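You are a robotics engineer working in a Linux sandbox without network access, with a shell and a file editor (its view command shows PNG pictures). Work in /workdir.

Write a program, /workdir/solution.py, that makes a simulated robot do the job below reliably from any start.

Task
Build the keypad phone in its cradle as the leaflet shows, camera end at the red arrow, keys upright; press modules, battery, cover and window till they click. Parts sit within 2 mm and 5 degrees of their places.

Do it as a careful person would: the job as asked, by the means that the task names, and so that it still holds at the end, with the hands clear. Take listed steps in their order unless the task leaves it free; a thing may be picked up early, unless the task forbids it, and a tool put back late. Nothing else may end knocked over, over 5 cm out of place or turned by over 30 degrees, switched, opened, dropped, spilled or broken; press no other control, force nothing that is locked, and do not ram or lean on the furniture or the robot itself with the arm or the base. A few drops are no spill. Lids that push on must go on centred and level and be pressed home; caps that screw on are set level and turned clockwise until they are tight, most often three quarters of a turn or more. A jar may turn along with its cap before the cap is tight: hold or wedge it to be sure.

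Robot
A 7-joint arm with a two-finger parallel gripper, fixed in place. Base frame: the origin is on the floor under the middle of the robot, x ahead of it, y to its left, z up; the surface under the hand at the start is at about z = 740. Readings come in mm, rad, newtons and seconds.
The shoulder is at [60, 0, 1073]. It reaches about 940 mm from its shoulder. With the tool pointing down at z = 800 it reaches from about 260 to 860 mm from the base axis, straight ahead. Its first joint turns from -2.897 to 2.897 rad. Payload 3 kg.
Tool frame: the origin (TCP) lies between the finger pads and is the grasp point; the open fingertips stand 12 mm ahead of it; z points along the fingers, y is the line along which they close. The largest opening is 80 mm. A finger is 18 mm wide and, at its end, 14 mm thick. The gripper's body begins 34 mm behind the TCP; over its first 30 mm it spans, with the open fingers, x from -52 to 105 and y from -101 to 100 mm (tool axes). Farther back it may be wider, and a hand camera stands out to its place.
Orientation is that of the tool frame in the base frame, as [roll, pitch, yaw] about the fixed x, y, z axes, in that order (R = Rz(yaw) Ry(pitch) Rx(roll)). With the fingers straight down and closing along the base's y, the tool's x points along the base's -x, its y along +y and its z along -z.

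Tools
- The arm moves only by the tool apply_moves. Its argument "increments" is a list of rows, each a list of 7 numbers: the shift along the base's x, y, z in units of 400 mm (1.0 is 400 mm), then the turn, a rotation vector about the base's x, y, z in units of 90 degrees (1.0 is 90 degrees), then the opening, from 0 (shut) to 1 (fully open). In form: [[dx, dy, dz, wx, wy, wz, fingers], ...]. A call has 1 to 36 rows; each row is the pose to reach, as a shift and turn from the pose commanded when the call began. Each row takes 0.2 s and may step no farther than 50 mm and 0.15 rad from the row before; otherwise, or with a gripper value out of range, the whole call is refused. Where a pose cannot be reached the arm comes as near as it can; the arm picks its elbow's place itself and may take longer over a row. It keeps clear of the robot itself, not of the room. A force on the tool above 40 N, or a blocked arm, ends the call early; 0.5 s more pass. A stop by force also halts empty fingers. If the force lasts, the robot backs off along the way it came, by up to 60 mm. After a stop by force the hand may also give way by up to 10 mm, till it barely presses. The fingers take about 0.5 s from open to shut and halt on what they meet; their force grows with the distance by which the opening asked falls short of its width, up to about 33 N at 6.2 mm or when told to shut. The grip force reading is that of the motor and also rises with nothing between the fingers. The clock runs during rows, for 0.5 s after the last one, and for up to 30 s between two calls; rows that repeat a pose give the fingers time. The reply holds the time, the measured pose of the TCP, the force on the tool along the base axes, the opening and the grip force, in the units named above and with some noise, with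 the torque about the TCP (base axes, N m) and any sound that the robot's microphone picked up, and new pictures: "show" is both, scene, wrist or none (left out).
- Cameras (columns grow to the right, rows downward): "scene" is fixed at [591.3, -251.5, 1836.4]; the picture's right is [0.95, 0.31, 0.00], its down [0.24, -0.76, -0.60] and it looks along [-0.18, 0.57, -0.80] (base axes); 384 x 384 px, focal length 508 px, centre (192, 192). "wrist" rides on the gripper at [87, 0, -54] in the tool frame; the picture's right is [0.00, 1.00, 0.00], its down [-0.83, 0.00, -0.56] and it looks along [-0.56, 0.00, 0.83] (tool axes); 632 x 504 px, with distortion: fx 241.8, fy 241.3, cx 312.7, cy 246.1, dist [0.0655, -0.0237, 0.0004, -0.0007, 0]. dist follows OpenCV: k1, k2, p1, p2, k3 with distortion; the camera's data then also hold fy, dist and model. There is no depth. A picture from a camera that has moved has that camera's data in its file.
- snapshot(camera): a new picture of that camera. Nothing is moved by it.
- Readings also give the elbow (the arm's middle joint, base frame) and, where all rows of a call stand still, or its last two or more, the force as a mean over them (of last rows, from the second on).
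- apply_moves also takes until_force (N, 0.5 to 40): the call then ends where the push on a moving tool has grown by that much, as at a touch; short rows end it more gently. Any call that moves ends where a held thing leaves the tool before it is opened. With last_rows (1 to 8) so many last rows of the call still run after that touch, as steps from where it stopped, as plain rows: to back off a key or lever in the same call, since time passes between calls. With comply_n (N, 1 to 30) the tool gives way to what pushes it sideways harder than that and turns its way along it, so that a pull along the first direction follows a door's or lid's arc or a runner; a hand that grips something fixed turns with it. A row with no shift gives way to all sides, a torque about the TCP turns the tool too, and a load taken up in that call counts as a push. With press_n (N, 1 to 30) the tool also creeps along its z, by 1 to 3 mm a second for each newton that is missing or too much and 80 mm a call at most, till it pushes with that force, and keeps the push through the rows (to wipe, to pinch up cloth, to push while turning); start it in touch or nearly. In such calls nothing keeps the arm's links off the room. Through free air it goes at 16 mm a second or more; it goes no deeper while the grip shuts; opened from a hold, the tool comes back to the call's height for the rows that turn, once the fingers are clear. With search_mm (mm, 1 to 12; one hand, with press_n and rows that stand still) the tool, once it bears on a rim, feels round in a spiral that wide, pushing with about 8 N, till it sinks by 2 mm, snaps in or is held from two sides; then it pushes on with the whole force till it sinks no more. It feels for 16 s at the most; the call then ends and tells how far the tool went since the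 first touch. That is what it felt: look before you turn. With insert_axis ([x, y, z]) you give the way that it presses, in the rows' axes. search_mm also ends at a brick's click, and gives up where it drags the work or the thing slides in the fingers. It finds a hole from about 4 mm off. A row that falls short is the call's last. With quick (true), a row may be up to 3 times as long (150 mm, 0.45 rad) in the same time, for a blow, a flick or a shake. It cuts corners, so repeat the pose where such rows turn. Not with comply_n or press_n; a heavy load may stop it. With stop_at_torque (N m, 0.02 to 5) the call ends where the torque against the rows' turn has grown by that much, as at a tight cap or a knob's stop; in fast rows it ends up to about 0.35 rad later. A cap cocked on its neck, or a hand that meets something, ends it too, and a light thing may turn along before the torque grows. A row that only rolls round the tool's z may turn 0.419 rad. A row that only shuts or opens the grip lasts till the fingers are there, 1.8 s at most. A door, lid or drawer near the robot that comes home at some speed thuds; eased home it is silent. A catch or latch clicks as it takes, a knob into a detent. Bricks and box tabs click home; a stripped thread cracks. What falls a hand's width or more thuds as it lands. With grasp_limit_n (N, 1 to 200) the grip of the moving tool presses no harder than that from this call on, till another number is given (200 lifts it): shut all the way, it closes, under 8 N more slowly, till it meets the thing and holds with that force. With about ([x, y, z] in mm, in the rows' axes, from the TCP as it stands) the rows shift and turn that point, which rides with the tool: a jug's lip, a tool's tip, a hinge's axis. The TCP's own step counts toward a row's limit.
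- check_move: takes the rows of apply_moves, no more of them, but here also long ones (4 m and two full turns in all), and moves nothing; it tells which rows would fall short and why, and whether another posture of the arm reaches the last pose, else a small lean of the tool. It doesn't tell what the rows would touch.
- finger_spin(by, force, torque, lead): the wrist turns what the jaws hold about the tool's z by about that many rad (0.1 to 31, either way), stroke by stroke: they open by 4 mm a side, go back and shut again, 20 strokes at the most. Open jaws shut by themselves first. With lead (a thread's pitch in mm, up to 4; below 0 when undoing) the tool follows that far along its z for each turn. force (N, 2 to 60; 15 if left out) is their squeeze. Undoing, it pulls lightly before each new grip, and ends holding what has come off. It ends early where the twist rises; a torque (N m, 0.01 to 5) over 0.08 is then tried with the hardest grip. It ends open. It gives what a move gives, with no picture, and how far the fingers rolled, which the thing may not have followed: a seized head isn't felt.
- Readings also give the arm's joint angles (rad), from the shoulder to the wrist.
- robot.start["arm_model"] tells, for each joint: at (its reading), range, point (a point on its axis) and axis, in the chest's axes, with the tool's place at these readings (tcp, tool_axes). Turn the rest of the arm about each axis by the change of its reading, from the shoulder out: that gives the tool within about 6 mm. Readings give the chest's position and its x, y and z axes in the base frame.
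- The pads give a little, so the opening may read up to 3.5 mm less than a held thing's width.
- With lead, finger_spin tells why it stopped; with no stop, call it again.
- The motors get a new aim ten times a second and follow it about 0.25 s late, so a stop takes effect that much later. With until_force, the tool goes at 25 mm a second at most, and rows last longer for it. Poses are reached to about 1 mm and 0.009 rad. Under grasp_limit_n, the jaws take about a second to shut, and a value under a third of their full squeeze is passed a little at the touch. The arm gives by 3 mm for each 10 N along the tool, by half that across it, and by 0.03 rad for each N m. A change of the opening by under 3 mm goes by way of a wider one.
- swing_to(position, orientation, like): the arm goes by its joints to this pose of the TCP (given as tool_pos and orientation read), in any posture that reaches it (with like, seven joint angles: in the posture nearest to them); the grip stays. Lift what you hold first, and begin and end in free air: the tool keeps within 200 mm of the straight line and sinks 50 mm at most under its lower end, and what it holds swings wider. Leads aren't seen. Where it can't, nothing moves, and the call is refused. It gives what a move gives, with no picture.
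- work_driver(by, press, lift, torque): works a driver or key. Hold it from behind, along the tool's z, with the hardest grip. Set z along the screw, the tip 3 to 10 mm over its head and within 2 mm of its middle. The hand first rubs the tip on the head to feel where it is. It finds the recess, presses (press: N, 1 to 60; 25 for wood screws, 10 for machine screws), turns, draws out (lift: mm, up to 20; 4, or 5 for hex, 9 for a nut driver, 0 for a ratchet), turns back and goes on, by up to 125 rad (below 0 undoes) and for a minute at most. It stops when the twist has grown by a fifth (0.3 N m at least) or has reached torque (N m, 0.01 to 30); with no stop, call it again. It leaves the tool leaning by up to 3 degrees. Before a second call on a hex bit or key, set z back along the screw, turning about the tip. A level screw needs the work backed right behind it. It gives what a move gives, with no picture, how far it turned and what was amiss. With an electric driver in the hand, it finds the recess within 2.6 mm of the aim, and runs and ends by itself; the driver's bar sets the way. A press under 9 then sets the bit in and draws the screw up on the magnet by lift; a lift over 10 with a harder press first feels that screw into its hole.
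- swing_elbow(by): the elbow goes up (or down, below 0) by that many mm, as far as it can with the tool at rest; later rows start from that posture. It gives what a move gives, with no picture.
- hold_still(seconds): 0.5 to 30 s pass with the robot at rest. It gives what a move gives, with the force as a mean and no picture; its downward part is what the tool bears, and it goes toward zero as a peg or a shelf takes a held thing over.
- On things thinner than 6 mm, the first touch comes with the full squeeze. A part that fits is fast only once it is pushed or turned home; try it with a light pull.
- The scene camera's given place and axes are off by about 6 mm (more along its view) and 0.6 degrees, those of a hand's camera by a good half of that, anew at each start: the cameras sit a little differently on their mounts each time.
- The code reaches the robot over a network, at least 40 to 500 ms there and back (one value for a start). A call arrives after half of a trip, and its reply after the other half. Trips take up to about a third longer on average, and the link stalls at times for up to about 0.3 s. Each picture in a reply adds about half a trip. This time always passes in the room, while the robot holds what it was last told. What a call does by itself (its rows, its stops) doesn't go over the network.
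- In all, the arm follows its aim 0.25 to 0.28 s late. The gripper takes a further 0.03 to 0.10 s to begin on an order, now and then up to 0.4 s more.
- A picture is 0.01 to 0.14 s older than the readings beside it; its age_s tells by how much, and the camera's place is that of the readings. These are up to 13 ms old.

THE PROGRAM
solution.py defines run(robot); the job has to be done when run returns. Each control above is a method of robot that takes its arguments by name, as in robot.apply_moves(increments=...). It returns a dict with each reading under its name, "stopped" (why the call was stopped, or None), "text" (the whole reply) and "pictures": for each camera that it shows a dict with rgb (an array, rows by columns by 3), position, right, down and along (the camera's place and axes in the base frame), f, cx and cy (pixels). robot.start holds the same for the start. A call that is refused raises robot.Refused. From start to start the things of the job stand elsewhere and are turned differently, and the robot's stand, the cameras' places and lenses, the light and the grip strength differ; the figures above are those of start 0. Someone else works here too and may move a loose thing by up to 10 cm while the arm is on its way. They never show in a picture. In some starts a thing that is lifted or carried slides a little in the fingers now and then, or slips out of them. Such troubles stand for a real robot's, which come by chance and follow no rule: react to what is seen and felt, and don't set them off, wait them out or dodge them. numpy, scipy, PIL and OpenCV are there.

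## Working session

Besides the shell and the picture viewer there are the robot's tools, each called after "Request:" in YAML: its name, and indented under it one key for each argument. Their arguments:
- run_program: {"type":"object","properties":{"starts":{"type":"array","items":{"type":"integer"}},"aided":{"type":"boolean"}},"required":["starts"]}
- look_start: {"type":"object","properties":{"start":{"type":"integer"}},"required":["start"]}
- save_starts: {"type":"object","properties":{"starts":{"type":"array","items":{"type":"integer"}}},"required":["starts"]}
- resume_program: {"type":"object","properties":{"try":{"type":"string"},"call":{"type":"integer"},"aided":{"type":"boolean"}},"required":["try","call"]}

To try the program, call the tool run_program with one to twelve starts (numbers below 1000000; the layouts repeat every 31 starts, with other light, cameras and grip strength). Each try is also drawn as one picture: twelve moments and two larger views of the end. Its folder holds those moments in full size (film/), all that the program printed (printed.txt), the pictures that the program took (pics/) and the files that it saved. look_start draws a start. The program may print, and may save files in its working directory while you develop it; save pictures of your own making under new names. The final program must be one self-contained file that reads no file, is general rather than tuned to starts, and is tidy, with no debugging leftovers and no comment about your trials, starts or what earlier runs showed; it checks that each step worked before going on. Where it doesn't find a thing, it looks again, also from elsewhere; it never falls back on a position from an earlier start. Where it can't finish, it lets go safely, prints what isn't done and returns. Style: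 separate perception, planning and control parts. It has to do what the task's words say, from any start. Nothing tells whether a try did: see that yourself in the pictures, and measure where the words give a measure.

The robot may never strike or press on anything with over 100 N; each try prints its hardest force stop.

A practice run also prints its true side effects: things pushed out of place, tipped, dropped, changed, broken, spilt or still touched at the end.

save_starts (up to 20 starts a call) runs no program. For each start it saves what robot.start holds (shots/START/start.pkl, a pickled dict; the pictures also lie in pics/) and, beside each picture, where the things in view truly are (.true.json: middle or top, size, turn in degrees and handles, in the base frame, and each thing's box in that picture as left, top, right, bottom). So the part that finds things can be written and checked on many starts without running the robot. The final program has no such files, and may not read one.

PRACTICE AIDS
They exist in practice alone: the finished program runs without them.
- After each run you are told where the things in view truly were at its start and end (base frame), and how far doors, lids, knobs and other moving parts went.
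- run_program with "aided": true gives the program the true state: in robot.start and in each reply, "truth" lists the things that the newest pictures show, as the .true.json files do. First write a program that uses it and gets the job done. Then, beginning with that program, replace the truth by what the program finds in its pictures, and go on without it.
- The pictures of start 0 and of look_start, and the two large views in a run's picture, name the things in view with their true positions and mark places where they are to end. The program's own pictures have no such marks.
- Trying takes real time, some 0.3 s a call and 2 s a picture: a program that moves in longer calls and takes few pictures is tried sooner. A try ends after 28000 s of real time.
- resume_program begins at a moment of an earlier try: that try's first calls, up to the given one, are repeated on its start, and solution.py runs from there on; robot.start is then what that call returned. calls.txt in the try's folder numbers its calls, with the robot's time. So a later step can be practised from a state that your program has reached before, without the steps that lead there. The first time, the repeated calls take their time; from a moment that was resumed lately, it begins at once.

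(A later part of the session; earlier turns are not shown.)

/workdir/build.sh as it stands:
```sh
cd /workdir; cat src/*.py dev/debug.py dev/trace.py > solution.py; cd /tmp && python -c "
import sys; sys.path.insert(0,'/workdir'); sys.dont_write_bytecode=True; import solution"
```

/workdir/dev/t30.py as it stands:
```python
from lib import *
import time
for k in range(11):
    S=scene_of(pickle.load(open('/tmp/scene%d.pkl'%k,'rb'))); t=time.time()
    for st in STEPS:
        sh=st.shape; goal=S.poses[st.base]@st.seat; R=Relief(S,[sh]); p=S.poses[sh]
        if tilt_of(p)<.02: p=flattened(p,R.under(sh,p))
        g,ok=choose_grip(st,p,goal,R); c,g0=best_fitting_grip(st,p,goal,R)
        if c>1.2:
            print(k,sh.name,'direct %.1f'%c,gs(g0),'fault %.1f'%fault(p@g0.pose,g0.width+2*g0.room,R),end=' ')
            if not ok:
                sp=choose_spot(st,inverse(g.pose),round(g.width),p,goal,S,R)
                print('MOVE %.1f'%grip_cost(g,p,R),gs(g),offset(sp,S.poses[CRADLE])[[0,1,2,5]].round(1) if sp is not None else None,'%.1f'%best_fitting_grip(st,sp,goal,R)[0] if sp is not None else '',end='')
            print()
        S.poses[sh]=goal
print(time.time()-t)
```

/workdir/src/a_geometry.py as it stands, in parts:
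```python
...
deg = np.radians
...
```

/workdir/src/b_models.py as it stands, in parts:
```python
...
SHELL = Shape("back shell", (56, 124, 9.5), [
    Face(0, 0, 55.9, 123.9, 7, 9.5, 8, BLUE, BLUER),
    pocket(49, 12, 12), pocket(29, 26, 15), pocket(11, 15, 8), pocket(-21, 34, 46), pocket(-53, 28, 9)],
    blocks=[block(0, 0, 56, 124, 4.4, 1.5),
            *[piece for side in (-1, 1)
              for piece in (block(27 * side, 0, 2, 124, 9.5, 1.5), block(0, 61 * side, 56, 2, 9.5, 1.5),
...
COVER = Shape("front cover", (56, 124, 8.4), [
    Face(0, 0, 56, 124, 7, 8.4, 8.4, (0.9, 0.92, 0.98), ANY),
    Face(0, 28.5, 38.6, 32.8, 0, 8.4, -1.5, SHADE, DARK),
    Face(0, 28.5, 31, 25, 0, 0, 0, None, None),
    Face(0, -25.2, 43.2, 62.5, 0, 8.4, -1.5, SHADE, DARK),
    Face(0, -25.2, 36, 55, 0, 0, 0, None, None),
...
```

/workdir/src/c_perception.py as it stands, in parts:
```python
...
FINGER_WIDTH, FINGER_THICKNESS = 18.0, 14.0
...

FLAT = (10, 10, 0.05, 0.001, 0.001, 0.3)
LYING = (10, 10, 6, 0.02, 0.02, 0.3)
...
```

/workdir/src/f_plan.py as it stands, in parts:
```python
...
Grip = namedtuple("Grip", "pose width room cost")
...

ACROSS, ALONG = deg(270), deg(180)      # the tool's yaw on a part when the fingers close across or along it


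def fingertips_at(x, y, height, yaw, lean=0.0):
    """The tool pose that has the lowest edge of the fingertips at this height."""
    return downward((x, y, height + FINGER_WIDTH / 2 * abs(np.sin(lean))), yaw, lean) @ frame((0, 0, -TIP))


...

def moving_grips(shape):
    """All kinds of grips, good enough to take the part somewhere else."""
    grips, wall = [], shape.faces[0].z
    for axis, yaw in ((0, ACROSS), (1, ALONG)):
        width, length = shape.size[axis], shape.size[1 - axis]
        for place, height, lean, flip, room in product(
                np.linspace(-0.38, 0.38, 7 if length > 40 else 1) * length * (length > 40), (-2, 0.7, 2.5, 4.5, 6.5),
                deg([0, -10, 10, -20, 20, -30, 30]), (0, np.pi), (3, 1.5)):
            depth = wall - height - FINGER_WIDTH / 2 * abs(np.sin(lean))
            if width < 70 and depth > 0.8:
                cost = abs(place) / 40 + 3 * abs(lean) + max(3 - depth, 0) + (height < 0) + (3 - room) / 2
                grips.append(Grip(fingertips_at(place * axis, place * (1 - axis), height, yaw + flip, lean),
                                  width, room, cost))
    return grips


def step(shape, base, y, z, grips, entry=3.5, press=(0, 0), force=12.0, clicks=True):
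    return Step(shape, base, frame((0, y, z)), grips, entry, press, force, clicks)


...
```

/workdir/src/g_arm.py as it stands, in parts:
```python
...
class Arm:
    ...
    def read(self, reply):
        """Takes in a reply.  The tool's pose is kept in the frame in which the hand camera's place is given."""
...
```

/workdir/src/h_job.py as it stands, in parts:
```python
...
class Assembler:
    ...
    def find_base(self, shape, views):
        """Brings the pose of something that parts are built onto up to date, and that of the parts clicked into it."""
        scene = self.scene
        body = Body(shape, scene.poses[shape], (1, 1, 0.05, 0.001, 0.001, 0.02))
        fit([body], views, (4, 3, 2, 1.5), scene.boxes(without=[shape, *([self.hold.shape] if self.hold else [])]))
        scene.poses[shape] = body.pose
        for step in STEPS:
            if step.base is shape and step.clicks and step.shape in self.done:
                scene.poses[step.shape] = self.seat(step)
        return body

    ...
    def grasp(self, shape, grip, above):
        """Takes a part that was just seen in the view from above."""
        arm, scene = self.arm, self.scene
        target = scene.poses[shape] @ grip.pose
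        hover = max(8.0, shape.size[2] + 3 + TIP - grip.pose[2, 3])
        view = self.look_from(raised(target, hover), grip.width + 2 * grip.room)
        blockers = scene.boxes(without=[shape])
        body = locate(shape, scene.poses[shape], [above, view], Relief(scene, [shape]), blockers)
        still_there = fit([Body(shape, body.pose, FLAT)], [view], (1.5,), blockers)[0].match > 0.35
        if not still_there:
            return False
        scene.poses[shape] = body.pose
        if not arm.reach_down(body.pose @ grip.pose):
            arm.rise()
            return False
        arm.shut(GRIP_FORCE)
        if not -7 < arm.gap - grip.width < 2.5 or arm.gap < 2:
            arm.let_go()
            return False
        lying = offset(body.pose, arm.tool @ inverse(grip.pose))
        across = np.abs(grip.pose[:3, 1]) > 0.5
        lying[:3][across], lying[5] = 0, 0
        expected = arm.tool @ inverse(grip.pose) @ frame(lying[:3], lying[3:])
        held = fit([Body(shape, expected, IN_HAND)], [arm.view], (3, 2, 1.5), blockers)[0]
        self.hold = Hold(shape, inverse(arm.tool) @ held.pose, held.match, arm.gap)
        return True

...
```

```bash
cd /workdir; python - <<'E'
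p='src/f_plan.py'; s=open(p).read()
a=s.index("def moving_grips("); b=s.index("def step(")
s=s[:a]+'''def moving_grips(shape):
    """All kinds of grips, good enough to take the part somewhere else."""
    width, length = shape.size[:2]
    spread = np.linspace(-0.38, 0.38, 7)
    sites = [(0, y, ACROSS, width, -2, abs(y) / 40) for y in (spread * length if length > 40 else [0])]
    sites += [(x, 0, ALONG, length, -2, abs(x) / 40) for x in (spread * width if width > 40 else [0]) if length < 70]
    sites += [(side * (width - thickness) / 2, y, ACROSS, thickness, lowest, 2.5)
              for y, thickness, lowest in RAILS.get(shape, ()) for side in (-1, 1)]
    grips = []
    for (x, y, yaw, between, lowest, cost), height, lean, flip, room in product(
            sites, (-2, 0.7, 2.5, 5.2, 6.5), deg([0, -10, 10, -20, 20, -30, 30]), (0, np.pi), (3, 1.5)):
        depth = shape.faces[0].z - height - FINGER_WIDTH / 2 * abs(np.sin(lean))
        if height >= lowest and depth > 0.8:
            cost += 3 * abs(lean) + 1.5 * max(3 - depth, 0) + (height < 0) + (3 - room) / 2
            grips.append(Grip(fingertips_at(x, y, height, yaw + flip, lean), between, room, cost))
    return grips


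'''+s[b:]
s=s.replace('''close across or along it
''','''close across or along it

# Where one side wall can be pinched, with a finger inside: y, its thickness, and how low that finger may go.
RAILS = {SHELL: [(y, 2, 5) for y in (-36, -18, 0, 18, 36)], COVER: [(-42, 6.4, 0), (-25, 6.4, 0), (-8, 6.4, 0), (28.5, 8.7, 0)]}
''')
open(p,'w').write(s)
p='src/c_perception.py'; s=open(p).read()
s=s.replace("FLAT = (10, 10, 0.05, 0.001, 0.001, 0.3)","FLAT = (10, 10, 0.002, 2e-5, 2e-5, 0.3)")
open(p,'w').write(s)
p='src/h_job.py'; s=open(p).read()
s=s.replace("or arm.gap < 2:","or arm.gap < 0.4:").replace("(1, 1, 0.05, 0.001, 0.001, 0.02))","(1, 1, *FLAT[2:5], 0.02))")
open(p,'w').write(s)
E
sh build.sh; cd dev; python t30.py | grep -v display
```

```text
0 front cover direct 82.7 (0 30 4.0) -90 l0 r1.5 fault 8.1 MOVE 2.6 (-24 28 5.2) -90 l0 r3.0 [101.8 -11.3   5.1   0. ] 0.0
2 main board direct 185.7 (0 -35 2.6) -90 l0 r3.0 fault 18.5 MOVE 3.0 (0 -32 -0.6) -90 l10 r3.0 [-118.8   17.     5.4   -0. ] 0.2
2 front cover direct 135.9 (-0 30 4.0) 90 l0 r3.0 fault 13.4 MOVE 2.3 (-0 51 3.1) 90 l20 r3.0 [107.5 -39.6   5.1  -0. ] 0.1
4 back shell direct 159.2 (0 -30 4.5) -90 l0 r3.0 fault 15.8 MOVE 1.3 (0 -47 6.5) -90 l0 r3.0 [-141.4   28.4    5.4    0. ] 0.1
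4 front cover direct 204.1 (-0 30 4.0) 90 l0 r1.5 fault 20.1 MOVE 1.2 (-0 -47 2.5) 90 l0 r3.0 [101.8  22.6   5.1   0. ] 0.0
5 main board direct 21.5 (0 -35 2.6) -90 l0 r3.0 fault 2.1 MOVE 2.3 (0 -45 -2.0) -90 l0 r3.0 [-135.7   22.9    5.8   -0. ] 0.1
6 front cover direct 74.4 (0 30 4.0) -90 l0 r1.5 fault 7.2 MOVE 2.5 (-24 28 5.2) -90 l0 r3.0 [135.8  22.5   5.1   0. ] 0.1
8 front cover direct 74.0 (0 30 4.0) -90 l0 r1.5 fault 7.2 MOVE 2.5 (-24 28 5.2) -90 l0 r3.0 [113.1  45.2   5.1  -0. ] 0.1
9 front cover direct 323.8 (0 30 4.0) -90 l0 r3.0 fault 32.2 MOVE 58.3 (25 -4 4.9) 90 l20 r3.0 [107.5  16.9   5.1  -0. ] 0.1
0.1591172218322754
```

Request:
run_program:
  starts: [7,8,3,1]
  aided: true

```text
start 7: the program ran to its end; ended at 771 s after 417 calls; force stops 0; side effects: none; picture: runs/019_start7/film.png
truly, at the start (base frame, mm): back shell middle [415.0, 623.0, 751.0], turned 123.0 degrees; main board middle [335.0, 674.0, 756.0], turned -49.0 degrees; number keypad middle [492.0, 313.0, 758.0], turned -44.0 degrees; call keypad middle [560.0, 247.0, 758.0], turned -44.0 degrees; charging port middle [214.0, 524.0, 756.0], turned -49.0 degrees; flat battery middle [286.0, 486.0, 757.0], turned -49.0 degrees; vibration motor middle [169.0, 577.0, 756.0], turned -49.0 degrees; loudspeaker middle [260.0, 563.0, 756.0], turned -49.0 degrees; square camera middle [214.0, 616.0, 756.0], turned -49.0 degrees; display middle [605.0, 316.0, 757.0], turned -44.0 degrees; earpiece middle [652.0, 271.0, 757.0], turned -44.0 degrees; front cover middle [609.0, 436.0, 750.0], turned -44.0 degrees; screen window middle [688.0, 374.0, 755.0], turned -44.0 degrees; parts board middle [606.0, 336.0, 747.0], turned -44.0 degrees
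truly, at the end (base frame, mm): back shell middle [488.0, 488.0, 758.0], turned -45.0 degrees; main board middle [488.0, 488.0, 761.0], turned -45.0 degrees; number keypad middle [464.0, 465.0, 766.0], turned -45.0 degrees; call keypad middle [486.0, 487.0, 766.0], turned -45.0 degrees; display middle [508.0, 508.0, 764.0], turned -45.0 degrees; earpiece middle [526.0, 526.0, 764.0], turned -44.0 degrees; front cover middle [488.0, 488.0, 766.0], turned -45.0 degrees; screen window middle [508.0, 508.0, 770.0], turned -45.0 degrees; leaflet middle [667.0, 675.0, 873.0], turned -41.0 degrees; parts board middle [606.0, 336.0, 747.0], turned -44.0 degrees; parts board middle [307.0, 592.0, 747.0], turned -49.0 degrees; light switch rocker middle [909.0, 626.0, 1143.0], turned to 7.0 degrees (shut -7.0, open 7.0); black plug middle [228.0, 807.0, 744.0], turned -45.0 degrees
truly, parts that move: light switch rocker turns from -7 (shut) to 7 (open) degrees: 7 at the start, 7 to 7 on the way, 7 at the end
The phone is assembled.

start 8: the program ran to its end; ended at 851 s after 471 calls; force stops 0; side effects: none; picture: runs/019_start8/film.png
truly, at the start (base frame, mm): back shell middle [373.0, 649.0, 751.0], turned -44.0 degrees; main board middle [294.0, 726.0, 756.0], turned -44.0 degrees; number keypad middle [420.0, 387.0, 758.0], turned -45.0 degrees; call keypad middle [488.0, 321.0, 758.0], turned -45.0 degrees; charging port middle [187.0, 565.0, 756.0], turned -44.0 degrees; flat battery middle [262.0, 535.0, 757.0], turned -44.0 degrees; vibration motor middle [137.0, 614.0, 756.0], turned -44.0 degrees; loudspeaker middle [229.0, 608.0, 756.0], turned -44.0 degrees; square camera middle [179.0, 657.0, 756.0], turned -44.0 degrees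; display middle [533.0, 388.0, 757.0], turned -45.0 degrees; earpiece middle [580.0, 343.0, 757.0], turned -45.0 degrees; front cover middle [539.0, 509.0, 750.0], turned -45.0 degrees; screen window middle [618.0, 446.0, 755.0], turned -45.0 degrees; parts board middle [273.0, 642.0, 747.0], turned -44.0 degrees; black audio lead middle [52.0, 802.0, 742.0]
truly, at the end (base frame, mm): back shell middle [417.0, 559.0, 758.0], turned -45.0 degrees; main board middle [416.0, 559.0, 761.0], turned -45.0 degrees; number keypad middle [392.0, 535.0, 766.0], turned -45.0 degrees; call keypad middle [414.0, 557.0, 766.0], turned -45.0 degrees; display middle [436.0, 579.0, 764.0], turned -44.0 degrees; earpiece middle [454.0, 597.0, 764.0], turned -45.0 degrees; front cover middle [417.0, 559.0, 766.0], turned -45.0 degrees; screen window middle [437.0, 579.0, 770.0], turned -46.0 degrees; leaflet middle [559.0, 785.0, 873.0], turned -40.0 degrees; parts board middle [273.0, 642.0, 747.0], turned -44.0 degrees; parts board middle [535.0, 408.0, 747.0], turned -45.0 degrees; black plug middle [158.0, 878.0, 744.0], turned -45.0 degrees
The phone is assembled.

start 3: the program ran to its end; ended at 923 s after 389 calls; force stops 0; side effects: none; picture: runs/019_start3/film.png
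truly, at the start (base frame, mm): back shell middle [461.0, 681.0, 751.0], turned 123.0 degrees; main board middle [345.0, 746.0, 756.0], turned -38.0 degrees; number keypad middle [461.0, 412.0, 758.0], turned -58.0 degrees; call keypad middle [512.0, 331.0, 758.0], turned -58.0 degrees; charging port middle [256.0, 574.0, 756.0], turned -38.0 degrees; flat battery middle [334.0, 552.0, 757.0], turned -38.0 degrees; vibration motor middle [201.0, 617.0, 756.0], turned -38.0 degrees; loudspeaker middle [293.0, 621.0, 756.0], turned -38.0 degrees; square camera middle [237.0, 664.0, 756.0], turned -38.0 degrees; display middle [572.0, 387.0, 757.0], turned -58.0 degrees; earpiece middle [607.0, 332.0, 757.0], turned -58.0 degrees; front cover middle [632.0, 503.0, 750.0], turned 135.0 degrees; screen window middle [667.0, 424.0, 755.0], turned -58.0 degrees; parts board middle [577.0, 406.0, 747.0], turned -58.0 degrees
truly, at the end (base frame, mm): back shell middle [488.0, 559.0, 758.0], turned -45.0 degrees; main board middle [487.0, 559.0, 761.0], turned -45.0 degrees; number keypad middle [461.0, 412.0, 758.0], turned -58.0 degrees; call keypad middle [485.0, 556.0, 766.0], turned -45.0 degrees; display middle [507.0, 579.0, 764.0], turned -45.0 degrees; front cover middle [632.0, 503.0, 750.0], turned 135.0 degrees; screen window middle [667.0, 424.0, 755.0], turned -58.0 degrees; parts board middle [577.0, 406.0, 747.0], turned -58.0 degrees; leaflet middle [699.0, 709.0, 873.0], turned -46.0 degrees; parts board middle [333.0, 660.0, 747.0], turned -38.0 degrees
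Not done: main board, number keypad, front cover, screen window

start 1: the program ran to its end; ended at 947 s after 410 calls; force stops 0; side effects: none; picture: runs/019_start1/film.png
truly, at the start (base frame, mm): back shell middle [331.0, 722.0, 751.0], turned -28.0 degrees; main board middle [233.0, 772.0, 756.0], turned -28.0 degrees; number keypad middle [416.0, 371.0, 758.0], turned -47.0 degrees; call keypad middle [480.0, 301.0, 758.0], turned -47.0 degrees; charging port middle [176.0, 588.0, 756.0], turned -28.0 degrees; flat battery middle [257.0, 580.0, 757.0], turned -28.0 degrees; vibration motor middle [114.0, 620.0, 756.0], turned -28.0 degrees; loudspeaker middle [204.0, 641.0, 756.0], turned -28.0 degrees; square camera middle [142.0, 673.0, 756.0], turned -28.0 degrees; display middle [529.0, 367.0, 757.0], turned -47.0 degrees; front cover middle [330.0, 436.0, 748.0], turned -62.0 degrees; screen window middle [616.0, 419.0, 755.0], turned -47.0 degrees; parts board middle [237.0, 686.0, 747.0], turned -28.0 degrees
truly, at the end (base frame, mm): back shell middle [417.0, 558.0, 758.0], turned -45.0 degrees; main board middle [418.0, 558.0, 761.0], turned -45.0 degrees; number keypad middle [416.0, 371.0, 758.0], turned -47.0 degrees; call keypad middle [416.0, 557.0, 766.0], turned -45.0 degrees; display middle [438.0, 578.0, 764.0], turned -45.0 degrees; front cover middle [330.0, 436.0, 748.0], turned -62.0 degrees; screen window middle [616.0, 419.0, 755.0], turned -47.0 degrees; parts board middle [531.0, 386.0, 747.0], turned -47.0 degrees; leaflet middle [601.0, 752.0, 873.0], turned -45.0 degrees; parts board middle [237.0, 686.0, 747.0], turned -28.0 degrees
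Not done: main board, number keypad, front cover, screen window
```

```bash
cd /workdir; ls; ls runs | tail -20; wc -l src/*.py; cat build.sh
```

```text
build.sh
dev
pics
runs
shots
solution.py
src
start0
view
017_start5
017_start6
017_start7
017_start8
017_start9
018_start0
018_start1
018_start10
018_start2
018_start3
018_start4
018_start5
018_start6
018_start7
018_start8
018_start9
019_start1
019_start3
019_start7
019_start8
  119 src/a_geometry.py
  148 src/b_models.py
  206 src/c_perception.py
  116 src/d_search.py
  208 src/e_scene.py
  221 src/f_plan.py
  137 src/g_arm.py
  340 src/h_job.py
 1495 total
cd /workdir; cat src/*.py dev/debug.py dev/trace.py > solution.py; cd /tmp && python -c "
import sys; sys.path.insert(0,'/workdir'); sys.dont_write_bytecode=True; import solution"
```

```bash
cd /workdir; cat src/h_job.py
```

```text
# ======================================================================================
# The job
# ======================================================================================

# The part in the hand: its pose in the tool frame, how well that was seen, and the fingers' gap.
Hold = namedtuple("Hold", "shape pose match gap")

GRIP_FORCE = 22.0
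IN_HAND = (1, 1, 0.1, 0.02, 0.02, 0.05)

# Places to look at, to the right of and behind the cradle's middle, and how far the hand is turned for that.
SURVEY = [(-185, -60, 0), (185, -60, 0), (40, -50, deg(-60)), (-40, -50, deg(60))]
FARTHER = [(-300, 20, 0), (300, 20, 0), (-150, -170, 0), (150, -170, 0)]


def lift_of(shape, pose, seat):
    """How far the highest corner of a part's underside stands over its seat."""
    return (corners_of(shape, pose)[:, 2] - seat[2, 3]).max()


def is_seated(body, seat):
    error = offset(body.pose, seat)
    return (body.match > 0.4 and np.hypot(*error[:2]) < 1.5 and abs(error[5]) < deg(3)
            and lift_of(body.shape, body.pose, seat) < 1.1)


def is_near(shape, pose, seat):
    error = offset(pose, seat)
    return np.hypot(*error[:2]) < 6 and abs(error[5]) < 0.3 and lift_of(shape, pose, seat) < 7


class Assembler:
    """Does the steps of the leaflet one by one, and checks each."""

    def __init__(self, robot):
        self.arm, self.start = Arm(robot), robot.start
        self.scene = self.hold = None
        self.done, self.phone_views, self.regrips = set(), [], 0

    def seat(self, step):
        return self.scene.poses[step.base] @ step.seat

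    def travel(self, target, opening=None, look=False):
        """Goes up, across and down to the target, just high enough to pass over everything."""
        arm, hold = self.arm, self.hold
        points = hand_points(round(arm.gap if opening is None else opening))
        if hold:
            underside = grid_points(hold.pose, *(hold.shape.size[:2] / 2 + 4), 0.25)
            points = np.vstack([points, underside.reshape(-1, 3)])
        poses = route(arm.aim, target, points, 6 if hold else 10, Relief(self.scene, [hold.shape] if hold else []))
        return arm.move(poses[0], poses[0], *poses[3:-1:3], poses[-1], poses[-1], target,
                        step=25, opening=opening, look=look)

    def look_from(self, target, opening=80):
        self.travel(target, opening, look=True)
        return self.arm.view or self.arm.look()

    # ---- finding things ------------------------------------------------------------------

    def find_cradle(self):
        """Looks down on where the scene camera points, then around that."""
        arm, camera = self.arm, self.start["pictures"]["scene"]
        table = 740.0
        middle = camera["position"] + camera["along"] * (table - camera["position"][2]) / camera["along"][2]
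        for turn, nearer in product(deg([0, -18, 18, -36, 36]), (1, 0.8)):
            point = carry(level((0, 0, 0), turn), middle * (nearer, nearer, 1))
            view = arm.look(overlook(point, 360, bearing(point)), opening=80)
            arm.mount.tint = light_tint(view)
            pose = find_cradle(view, table)
            if pose is not None:
                return flattened(pose, table), view
        return None, None

    def feel_table(self, cradle):
        """The table's height, from a touch on the cradle's plate."""
        arm, plate = self.arm, CRADLE.faces[0].z
        touch = within_reach(cradle @ fingertips_at(0, 0, plate, ACROSS))
        arm.move(raised(touch, 40), raised(touch, 14), opening=10)
        arm.move(raised(touch, -14), step=1.5, until_force=2)
        arm.glide(raised(arm.aim, -2), step=1, rest=2)
        table = arm.tool[2, 3] - TIP - plate
        arm.rise(30)
        return table

    def survey(self):
        """Finds the cradle and the parts, and calibrates the hand camera on them."""
        arm = self.arm
        cradle, first = self.find_cradle()
        if cradle is None:
            return False
        scene = self.scene = Scene(cradle)
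        far = [arm.look(overlook(scene.spot(x, y), 295, scene.facing + turn)) for x, y, turn in SURVEY]
        body = Body(CRADLE, cradle, (20, 20, 3, 0.001, 0.001, 0.1))
        fit([body], [first], (3, 2))
        fit([body], [first, *far], (12, 8, 5, 3), calibrate=True)
        near = [arm.look(within_reach(body.pose @ fingertips_at(0, 0, 100, ACROSS + turn) @ frame((-55, 0, 0))))
                for turn in deg([70, -70, 0])]
        table = self.feel_table(flattened(body.pose, body.pose[2, 3]))
        body = Body(CRADLE, body.pose, FLAT, prior=flattened(body.pose, table))
        fit([body], [first, *far], (5, 3, 2), calibrate=True)
        scene.poses[CRADLE] = flattened(body.pose, table)
        scene.map_ground([first, *far])
        parts = scene.identify([step.shape for step in STEPS],
                               [(view, scene.spot(175 * np.sign(x), -40), 240) for view, (x, _, _) in zip(far, SURVEY)])
        scene.calibrate([part for part in parts if part.rating > 0.55], [first, *far], near)
        self.phone_views = near[-1:]
        return True

    def search(self, shape, near=None):
        """Looks for a part round the place where it was lost, then over the whole table."""
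        scene = self.scene
        places = [(scene.spot(x, y), 295, turn) for x, y, turn in SURVEY + FARTHER]
        if near is not None:
            places.insert(0, (np.r_[near[:2], scene.table], 200, 0))
        sights = ((self.look_from(clear_of_things(overlook(point, distance, scene.facing + turn), Relief(scene))),
                   point, 0.85 * distance) for point, distance, turn in places)
        return bool(scene.identify([shape], sights))

    def sight(self, shape):
        """A close view of a loose part, from which its pose is brought up to date; None if it can't be found."""
        scene, last = self.scene, None
        for _ in range(4):
            if shape not in scene.poses and not self.search(shape, last):
                continue
            view = self.look_from(close_view(scene.poses[shape][:3, 3], scene.facing, Relief(scene)))
            pose = scene.poses.pop(shape)
            body, last = recognise(shape, pose, view, Relief(scene), scene.boxes()), pose[:3, 3]
            if body:
                scene.poses[shape] = body.pose
                return view
        return None

    def find_base(self, shape, views):
        """Brings the pose of something that parts are built onto up to date, and that of the parts clicked into it."""
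        scene = self.scene
        body = Body(shape, scene.poses[shape], (1, 1, *FLAT[2:5], 0.02))
        fit([body], views, (4, 3, 2, 1.5), scene.boxes(without=[shape, *([self.hold.shape] if self.hold else [])]))
        scene.poses[shape] = body.pose
        for step in STEPS:
            if step.base is shape and step.clicks and step.shape in self.done:
                scene.poses[step.shape] = self.seat(step)
        return body

    # ---- handling parts ------------------------------------------------------------------

    def grasp(self, shape, grip, above):
        """Takes a part that was just seen in the view from above."""
        arm, scene = self.arm, self.scene
        target = scene.poses[shape] @ grip.pose
        hover = max(8.0, shape.size[2] + 3 + TIP - grip.pose[2, 3])
        view = self.look_from(raised(target, hover), grip.width + 2 * grip.room)
        blockers = scene.boxes(without=[shape])
        body = locate(shape, scene.poses[shape], [above, view], Relief(scene, [shape]), blockers)
        still_there = fit([Body(shape, body.pose, FLAT)], [view], (1.5,), blockers)[0].match > 0.35
        if not still_there:
            return False
        scene.poses[shape] = body.pose
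        if not arm.reach_down(body.pose @ grip.pose):
            arm.rise()
            return False
        arm.shut(GRIP_FORCE)
        if not -7 < arm.gap - grip.width < 2.5 or arm.gap < 0.4:
            arm.let_go()
            return False
        lying = offset(body.pose, arm.tool @ inverse(grip.pose))
        across = np.abs(grip.pose[:3, 1]) > 0.5
        lying[:3][across], lying[5] = 0, 0
        expected = arm.tool @ inverse(grip.pose) @ frame(lying[:3], lying[3:])
        held = fit([Body(shape, expected, IN_HAND)], [arm.view], (3, 2, 1.5), blockers)[0]
        self.hold = Hold(shape, inverse(arm.tool) @ held.pose, held.match, arm.gap)
        return True

    def bring(self, target, look=False):
        """Carries the held part to the target; if it falls on the way, notes where."""
        arm, hold = self.arm, self.hold
        arrived = self.travel(target, look=look)
        if not arrived:
            arm.move(rest=4)
        if abs(arm.gap - hold.gap) < min(3, hold.gap / 2):
            return arrived or self.travel(target, look=look)
        self.hold = None
        pose = arm.tool @ hold.pose
        self.scene.poses[hold.shape] = flattened(pose, Relief(self.scene, [hold.shape]).under(hold.shape, pose))
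        return False

    def slide_in_hand(self, view):
        """How far the held part has moved in the fingers, and its pose in the tool frame as it looks now."""
        hold = self.hold
        before = view.tool @ hold.pose
        body = measure(hold.shape, before, [view], shift=(2, 2, 0), spread=IN_HAND)
        moved = np.linalg.norm(corners_of(hold.shape, body.pose) - corners_of(hold.shape, before), axis=1).max()
        return moved + 2 * (body.match < 0.5 * hold.match), inverse(view.tool) @ body.pose

    def release(self):
        self.scene.poses[self.hold.shape] = self.arm.let_go() @ self.hold.pose
        self.hold = None

    def lay_down(self, step):
        """Puts the held part on a free spot from which it can be taken afresh."""
        arm, hold = self.arm, self.hold
        spot = choose_spot(step, hold.pose, round(hold.gap), arm.tool @ hold.pose, self.seat(step),
                           self.scene, Relief(self.scene, [hold.shape]))
        target = (self.scene.poses[hold.shape] if spot is None else spot) @ inverse(hold.pose)
        if self.bring(raised(target, 5)):
            arm.bear_down(2, target[2, 3] - 4)
            self.release()

    def fetch(self, step):
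        """Takes the part in a grip with which it can be fitted, moving it to a better place first if need be."""
        scene, shape = self.scene, step.shape
        for _ in range(6):
            view = self.sight(shape)
            if view is None:
                return False
            grip, fitting = choose_grip(step, scene.poses[shape], self.seat(step), Relief(scene, [shape]))
            if self.grasp(shape, grip, view):
                if fitting:
                    return True
                self.lay_down(step)
        return False

    def insert(self, step):
        """Carries the held part to its seat and lets it down there; if it has slid in the fingers, it is laid aside."""
        arm = self.arm

        def over_seat(height):
            place = raised(self.seat(step), height)
            return tipped_into_reach(place @ inverse(self.hold.pose), place[:3, 3])

        if not self.bring(over_seat(step.entry + 6.5), look=True):
            return self.lay_down(step) if self.hold else None
        view = arm.view
        moved, pose = self.slide_in_hand(view)
        if moved > 0.9 and self.regrips < 3:
            self.regrips += 1
            return self.lay_down(step)
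        self.hold = self.hold._replace(pose=pose)
        view.blockers.append(step.shape.box(view.tool @ pose, 0.5))
        self.find_base(step.base, [*self.phone_views, view])
        arm.settle(over_seat(step.entry), 0.2, max(step.shape.size) / 2)
        arm.bear_down(3, over_seat(-1.5)[2, 3])
        return self.release()

    def inspect(self, step):
        """Looks at a part that lies at its seat, from the side and from above, and at what it is built onto."""
        scene, shape = self.scene, step.shape
        aside = within_reach(self.seat(step) @ fingertips_at(0, 0, 16, ACROSS))
        views = [self.look_from(aside), self.look_from(close_view(self.seat(step)[:3, 3], scene.facing, Relief(scene)))]
        self.phone_views = views[1:]
        self.find_base(step.base, views)
        blockers = scene.boxes(without=[shape])
        body = max((measure(shape, pose, views, blockers, (3, 3, 2)) for pose in (scene.poses[shape], self.seat(step))),
                   key=lambda body: body.match)
        scene.poses[shape] = body.pose
        return body, views

    def push_home(self, step, rub):
        """Presses a part with the fingertips; one that lies beside its seat is first drawn there with a light push."""
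        arm, seat = self.arm, self.seat(step)
        pose = self.scene.poses[step.shape]
        pad = fingertips_at(0, step.press[0], step.shape.size[2], ACROSS)
        start, end = (tipped_into_reach(flattened(p, seat[2, 3]) @ pad, seat[:3, 3]) for p in (pose, seat))
        lift, lowest = max(lift_of(step.shape, pose, seat), 1.5), end[2, 3] - 1
        self.travel(raised(start, lift + 4), opening=step.press[1])
        arm.glide(raised(start, lift + 1.5), rest=1)
        snaps = arm.snaps
        if rub and not arm.bear_down(2.5, lowest):
            arm.glide(raised(end, arm.aim[2, 3] - end[2, 3]), step=0.8, turn=0.02, rest=2)
            if arm.snaps == snaps and arm.force[2] > 1.5:
                arm.wiggle(1.8)
        if arm.snaps == snaps:
            arm.bear_down(step.force, lowest)
        if arm.snaps > snaps:
            arm.glide(raised(arm.aim, -1.5), rest=2)
        arm.rise()

    def secure(self, step, since):
        """Sees to it that a part at its seat is home.  `since`: the clicks and pops that were heard before it came."""
        arm, shape = self.arm, step.shape
        for attempt in range(4):
            body, views = self.inspect(step)
            seat = self.seat(step)
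            if arm.snaps - arm.pops > since if step.clicks else is_seated(body, seat):
                self.done.add(shape)
                self.scene.poses[shape] = flattened(seat if step.clicks else body.pose, seat[2, 3])
                self.review(views)
                return True
            if attempt == 3 or body.match < 0.3 or not is_near(shape, body.pose, seat):
                return False
            self.push_home(step, rub=attempt > 0 or np.hypot(*offset(body.pose, seat)[:2]) > 0.7)

    def review(self, views):
        """Checks that the parts that only lie in their places, and are not yet covered, are still there."""
        scene = self.scene
        for step in STEPS:
            shape = step.shape
            covered = COVER in self.done or shape is SHELL and BOARD in self.done
            if shape in self.done and not step.clicks and not covered:
                body = measure(shape, scene.poses[shape], views, scene.boxes(without=[shape]), (2, 2, 1))
                if not is_seated(body, self.seat(step)):
                    self.done.remove(shape)
                    scene.poses[shape] = body.pose
        for shape in (SHELL, BOARD, COVER):
            if shape in self.done:
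                self.find_base(shape, views)

    def do(self, step):
        self.regrips, since = 0, self.arm.snaps - self.arm.pops
        for _ in range(8):
            pose = self.scene.poses.get(step.shape)
            if pose is not None and is_near(step.shape, pose, self.seat(step)) and self.secure(step, since):
                return True
            if not self.fetch(step):
                return False
            self.insert(step)
        return False

    def build(self):
        """Returns the steps that are not done."""
        if self.survey():
            for _ in range(2 * len(STEPS)):
                step = next((step for step in STEPS if step.shape not in self.done), None)
                if step is None or not self.do(step):
                    break
        return [step for step in STEPS if step.shape not in self.done]

    def withdraw(self):
        if self.hold:
            self.arm.bear_down(2, self.scene.table)
            self.release()
        self.arm.move(raised(self.arm.aim, max(900 - self.arm.aim[2, 3], 0)))


def run(robot):
    assembler = Assembler(robot)
    left = assembler.build()
    assembler.withdraw()
    print("Not done: " + ", ".join(step.shape.name for step in left) if left else "The phone is assembled.")
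```

```bash
cd /workdir; cat src/a_geometry.py src/b_models.py
```

```text
"""Assembles the keypad phone in its cradle, in the order of the leaflet.

Parts: geometry helpers, shape models, perception, planning, control, and the job itself.
Lengths are in mm, angles in rad; poses are 4 x 4 matrices in the base frame.
"""
from collections import namedtuple
from functools import lru_cache
from itertools import product

import cv2
import numpy as np
from scipy.spatial.transform import Rotation

# ======================================================================================
# Geometry
# ======================================================================================

UP = np.array([0.0, 0.0, 1.0])
deg = np.radians


def frame(position=(0, 0, 0), turn=(0, 0, 0)):
    """The pose with this position and this rotation (a vector or a matrix)."""
    turn = np.asarray(turn, float)
    pose = np.eye(4)
    pose[:3, :3] = turn if turn.ndim == 2 else cv2.Rodrigues(turn)[0]
    pose[:3, 3] = position
    return pose


def level(position, yaw):
    return frame(position, (0, 0, yaw))


def downward(position, yaw, lean=0.0):
    """A tool pose with the fingers down and the tool's x at this yaw, then leaned about the closing axis."""
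    return level(position, yaw) @ frame(turn=(np.pi, 0, 0)) @ frame(turn=(0, lean, 0))


def inverse(pose):
    return frame(-pose[:3, :3].T @ pose[:3, 3], pose[:3, :3].T)


def carry(pose, points):
    return np.asarray(points, float) @ pose[:3, :3].T + pose[:3, 3]


def shifted(pose, by):
    return frame(pose[:3, 3] + by, pose[:3, :3])


def raised(pose, by):
    return shifted(pose, by * UP)


def turn_of(matrix):
    return Rotation.from_matrix(matrix[:3, :3]).as_rotvec()


def offset(pose, reference):
    """Shift and turn of a pose from a reference, in the reference's axes."""
    relative = inverse(reference) @ pose
    return np.r_[relative[:3, 3], turn_of(relative)]


def yaw_of(pose):
    return np.arctan2(pose[1, 0], pose[0, 0])


def flattened(pose, height):
    return level((*pose[:2, 3], height), yaw_of(pose))


def tilt_of(pose):
    return np.arccos(np.clip(abs(pose[2, 2]), 0, 1))


def wrap(angle):
    return (angle + np.pi) % (2 * np.pi) - np.pi


def heading(angle):
    return np.array([np.cos(angle), np.sin(angle), 0.0])


def bearing(point):
    return np.arctan2(point[1], point[0])


def interpolate(waypoints, step, turn):
    """Poses along the straight lines between the waypoints, at most `step` and `turn` apart, without the first."""
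    poses = []
    for here, there in zip(waypoints, waypoints[1:]):
        shift, spin = there[:3, 3] - here[:3, 3], turn_of(there[:3, :3] @ here[:3, :3].T)
        count = max(1, int(np.ceil(max(np.linalg.norm(shift) / step, np.linalg.norm(spin) / turn))))
        poses += [frame(here[:3, 3] + shift * k, frame(turn=spin * k)[:3, :3] @ here[:3, :3])
                  for k in np.arange(1, count + 1) / count]
    return poses


Box = namedtuple("Box", "pose low high")


def box_corners(box):
    return carry(box.pose, [[x, y, z] for x in (box.low[0], box.high[0])
                            for y in (box.low[1], box.high[1]) for z in (box.low[2], box.high[2])])


def hidden_by(box, eye, points):
    """Which of the points the box hides from the eye."""
    back = inverse(box.pose)
    start = carry(back, eye)
    ray = carry(back, points) - start
    ray = np.where(np.abs(ray) < 1e-9, 1e-9, ray)
    a, b = (np.asarray(box.low) - start) / ray, (np.asarray(box.high) - start) / ray
    enter, leave = np.minimum(a, b).max(-1), np.maximum(a, b).min(-1)
    return (enter < leave) & (enter < 0.998) & (leave > 0)


# ======================================================================================
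# Shape models
# ======================================================================================
# A part's frame lies in the middle of its underside, with y towards the phone's camera end.

WHITE, PALE, STEEL = (1.2, 1.2, 1.2), (1.0, 1.0, 1.0), (0.8, 0.8, 0.82)
SHADE, BLACK, CREAM = (0.5, 0.5, 0.5), (0.25, 0.26, 0.28), (1.1, 1.08, 0.95)
RED, GREEN, BLUE = (0.95, 0.2, 0.2), (0.24, 0.49, 0.3), (0.19, 0.26, 0.5)
ORANGE, YELLOW, PINK = (0.92, 0.5, 0.14), (1.05, 0.85, 0.08), (0.8, 0.52, 0.62)

BRIGHT, DARK, ANY = (1, 1, 1), (-1, -1, -1), (0, 0, 0)
REDDER, GREENER, BLUER = (2, -1, -1), (-1, 2, -1), (-1, 0, 1)
WARMER, LESS_RED, LESS_GREEN = (1, 0, -1), (-2, 1, 1), (1, -2, 1)

# A rounded rectangle seen from above.  z: height of its upper edge; step: how far it stands
# above (+) or lies below (-) what is around it; contrast: how its colour differs from that
# (None: no usable edge); colour: relative to the parts boards' grey (None: see-through);
# sides: which of its sides show as edges.
Face = namedtuple("Face", "x y width length radius z step colour contrast sides", defaults=["xy"])


def outline(face, spacing):
    """Points along the edge of a face, with their outward normals."""
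    a, b, r = face.width / 2, face.length / 2, face.radius
    points, normals = [], []
    for nx, ny, half, out in ((1, 0, b, a), (-1, 0, b, a), (0, 1, a, b), (0, -1, a, b)):
        span = half - max(r, 0.7)
        count = int(np.ceil(2 * span / spacing)) if span > 0.2 and "yx"[nx != 0] in face.sides else 0
        for i in range(count):
            along = span * ((2 * i + 1) / count - 1)
            points.append((nx * out + abs(ny) * along, ny * out + abs(nx) * along))
            normals.append((nx, ny))
    arcs = int(r * np.pi / 2 / spacing + 0.5) if r >= 2 else 0
    for i in range(4 * arcs):
        n = heading((i + 0.5) * np.pi / 2 / arcs)[:2]
        points.append(np.sign(n) * (a - r, b - r) + r * n)
        normals.append(n)
    return np.reshape(points, (-1, 2)) + (face.x, face.y), np.reshape(normals, (-1, 2))


class Shape:
    """What a thing looks like: its faces, and the edge points taken from them.

    blocks: the boxes of which it is made, if one is too rough; surround: the usual brightness around it
    and how much that counts; scale: points to the mm with which to search for it; legend: its print."""

    def __init__(self, name, size, faces, symmetry=1, blocks=(), surround=(0.85, 0.2), scale=None, legend=()):
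        self.name, self.size, self.faces = name, np.array(size, float), faces
        self.symmetry, self.blocks, self.surround, self.legend = symmetry, blocks, surround, legend
        self.scale = scale or float(np.clip(22 / np.sqrt(size[0] * size[1]), 0.3, 0.8))
        spacing = float(np.clip(max(size) / 40, 1.0, 2.5))
        rows = []
        for index, face in enumerate(faces):
            if face.contrast is not None:
                for p, n in zip(*outline(face, spacing)):
                    rows.append([*p, face.z, *n, 0, face.step, *face.contrast, index])
        rows = np.array(rows, float)
        self.points, self.normals, self.steps = rows[:, :3], rows[:, 3:6], rows[:, 6]
        self.contrasts = rows[:, 7:10] / np.maximum(np.linalg.norm(rows[:, 7:10], axis=1), 1e-9)[:, None]
        self.face_of = rows[:, 10].astype(int)
        self.face_z = float(np.median(self.points[:, 2]))

    def box(self, pose, margin=0.0):
        half = self.size[:2] / 2 + margin
        return Box(pose, (*-half, 0.0), (*half, self.size[2]))

    def boxes(self, pose):
        return [Box(pose, *block) for block in self.blocks] or [self.box(pose)]


def block(x, y, width, length, top, bottom=0.0):
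    return (x - width / 2, y - length / 2, bottom), (x + width / 2, y + length / 2, top)


def pocket(y, width, length):
    return Face(0, y, width + 0.55, length + 0.55, 0, 4.5, -1.8, (0.2, 0.2, 0.22), WARMER)


CRADLE = Shape("cradle", (84, 164, 18), [
    Face(0, 0, 84, 164, 4, 12, 12, CREAM, BRIGHT),
    Face(0, 73, 8, 6, 2, 12, 0, RED, None),
    Face(0, 55.5, 42, 4, 0, 12, 0, (1.0, 0.65, 0.6), None)],
    blocks=[block(0, 0, 84, 164, 11.9),
            *[piece for x in (-1, 1) for y in (-1, 1)
              for piece in (block(31 * x, 57 * y, 5.2, 22, 18), block(24.3 * x, 65.2 * y, 18.6, 5.6, 18))]],
    surround=(0.5, 1.0))
MAT = Shape("parts board", (220, 300, 5), [Face(0, 0, 220, 300, 8, 5, 5, PALE, BLUER)], symmetry=2)
SHELL = Shape("back shell", (56, 124, 9.5), [
    Face(0, 0, 55.9, 123.9, 7, 9.5, 8, BLUE, BLUER),
    pocket(49, 12, 12), pocket(29, 26, 15), pocket(11, 15, 8), pocket(-21, 34, 46), pocket(-53, 28, 9)],
    blocks=[block(0, 0, 56, 124, 4.4, 1.5),
            *[piece for side in (-1, 1)
              for piece in (block(27 * side, 0, 2, 124, 9.5, 1.5), block(0, 61 * side, 56, 2, 9.5, 1.5),
                            block(20 * side, 53, 2.4, 2.4, 13), block(20 * side, 53, 5, 5, 7.3),
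                            block(23 * side, -55, 5, 5, 7.3))]],
    surround=(0.55, 0.2))
CAMERA = Shape("camera", (12, 12, 5), [
    Face(0, 0, 11.7, 11.7, 0.5, 5.3, 5, STEEL, BRIGHT),
    Face(0, 0, 8, 8, 0, 5.55, 0, ORANGE, WARMER)], symmetry=4)
PORT = Shape("charging port", (28, 9, 5), [
    Face(0, 0, 27.8, 8.9, 0.5, 4.9, 5, RED, ANY),
    Face(0, 0, 9, 9, 0, 5.3, 0, PALE, LESS_RED, "x")], symmetry=2)
SPEAKER = Shape("loudspeaker", (26, 15, 5), [
    Face(0, 0, 25.8, 14.85, 2, 5.2, 5, BLACK, ANY),
    Face(0, 0, 20.2, 10.7, 3.5, 5.45, 0, (0.72, 0.72, 0.74), BRIGHT)], symmetry=2)
MOTOR = Shape("vibration motor", (15, 8, 5), [
    Face(0, 0, 14.75, 7.9, 1, 5.1, 5, YELLOW, ANY),
    Face(0, 0, 11, 4.4, 1, 5.2, 0, (0.9, 0.9, 0.9), BLUER)], symmetry=2)
BATTERY = Shape("battery", (34, 46, 5), [
    Face(0, 0, 34, 46, 0.5, 5.6, 5, WHITE, ANY),
    Face(0, 20, 34, 6, 0, 5.7, 0, BLACK, DARK),
    *[Face(x, 20.6, 3.3, 4.1, 0, 5.7, 0, (1.1, 0.8, 0.3), WARMER) for x in (-6, 0, 6)],
    Face(0, -14, 23, 7, 0, 5, 0, (0.75, 0.75, 0.75), None)])
BOARD = Shape("main board", (51, 119, 4.2), [
    Face(0, 0, 50.8, 118.6, 4, 2.2, 1.5, GREEN, None),
    Face(0, -25.4, 49.4, 65.6, 1.5, 4.2, 2, WHITE, BRIGHT),
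    Face(0, -25.4, 46.6, 62.8, 0, 4.2, -2, GREEN, DARK),
    Face(0, 28.4, 45.2, 39.2, 1, 3.8, 1.6, STEEL, BRIGHT),
    Face(0, 28.4, 42.8, 36.8, 0, 3.8, -1.6, GREEN, DARK),
    *[Face(x, y, 5, 5, 2.5, 2.4, 0, PALE, LESS_GREEN) for x in (-14, 0, 14) for y in (-2, -17, -28, -39, -50)]])
DISPLAY = Shape("display", (42, 36, 6), [
    Face(0, 0, 41.8, 35.8, 0.5, 5.9, 6, PALE, ANY),
    Face(0, 0, 38, 32, 0, 6.15, 0, BLACK, DARK)], symmetry=2)
EARPIECE = Shape("earpiece", (16, 6, 5), [
    Face(0, 0, 16, 6, 1, 5.4, 5, (1.0, 0.42, 0.14), ANY),
    Face(0, 0, 10.9, 2.8, 1, 5.65, 0, BLACK, BLUER)], symmetry=2)
CALL_KEYS = Shape("call keypad", (46, 16, 9), [
    Face(0, 0, 44, 16, 1, 8, 8, BLACK, None),
    Face(-14, 0, 13, 13.8, 2, 8.85, 0, (0.3, 0.75, 0.38), GREENER),
    Face(0, 0, 13, 13.8, 2, 8.85, 0, (0.9, 0.9, 0.92), BRIGHT),
    Face(14, 0, 13, 13.8, 2, 8.85, 0, RED, REDDER)])
KEYS = [(x, y) for y in (16.5, 5.5, -5.5, -16.5) for x in (-14, 0, 14)]
NUMBER_KEYS = Shape("number keypad", (46, 45, 9), [
    Face(0, 0, 42, 44, 1, 8, 8, BLACK, None),
    *[Face(x, y, 12.9, 9.8, 2, 9, 0, (1.1, 1.1, 1.1), BRIGHT) for x, y in KEYS]],
    scale=0.8, legend=list(zip(KEYS, "123456789*0#")))
COVER = Shape("front cover", (56, 124, 8.4), [
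    Face(0, 0, 56, 124, 7, 8.4, 8.4, (0.9, 0.92, 0.98), ANY),
    Face(0, 28.5, 38.6, 32.8, 0, 8.4, -1.5, SHADE, DARK),
    Face(0, 28.5, 31, 25, 0, 0, 0, None, None),
    Face(0, -25.2, 43.2, 62.5, 0, 8.4, -1.5, SHADE, DARK),
    Face(0, -25.2, 36, 55, 0, 0, 0, None, None),
    Face(0, 53.5, 12, 2.4, 1, 8.4, 0, BLACK, DARK)], surround=(0.72, 0.3), scale=0.4)
WINDOW = Shape("screen window", (44, 38, 2), [
    Face(0, 0, 43.9, 37.9, 1, 2.1, 2, (0.18, 0.19, 0.2), DARK),
    Face(0, 0, 38.1, 32.2, 0, 2.2, 0, None, BRIGHT)], symmetry=2, surround=(0.8, 0.7))
```

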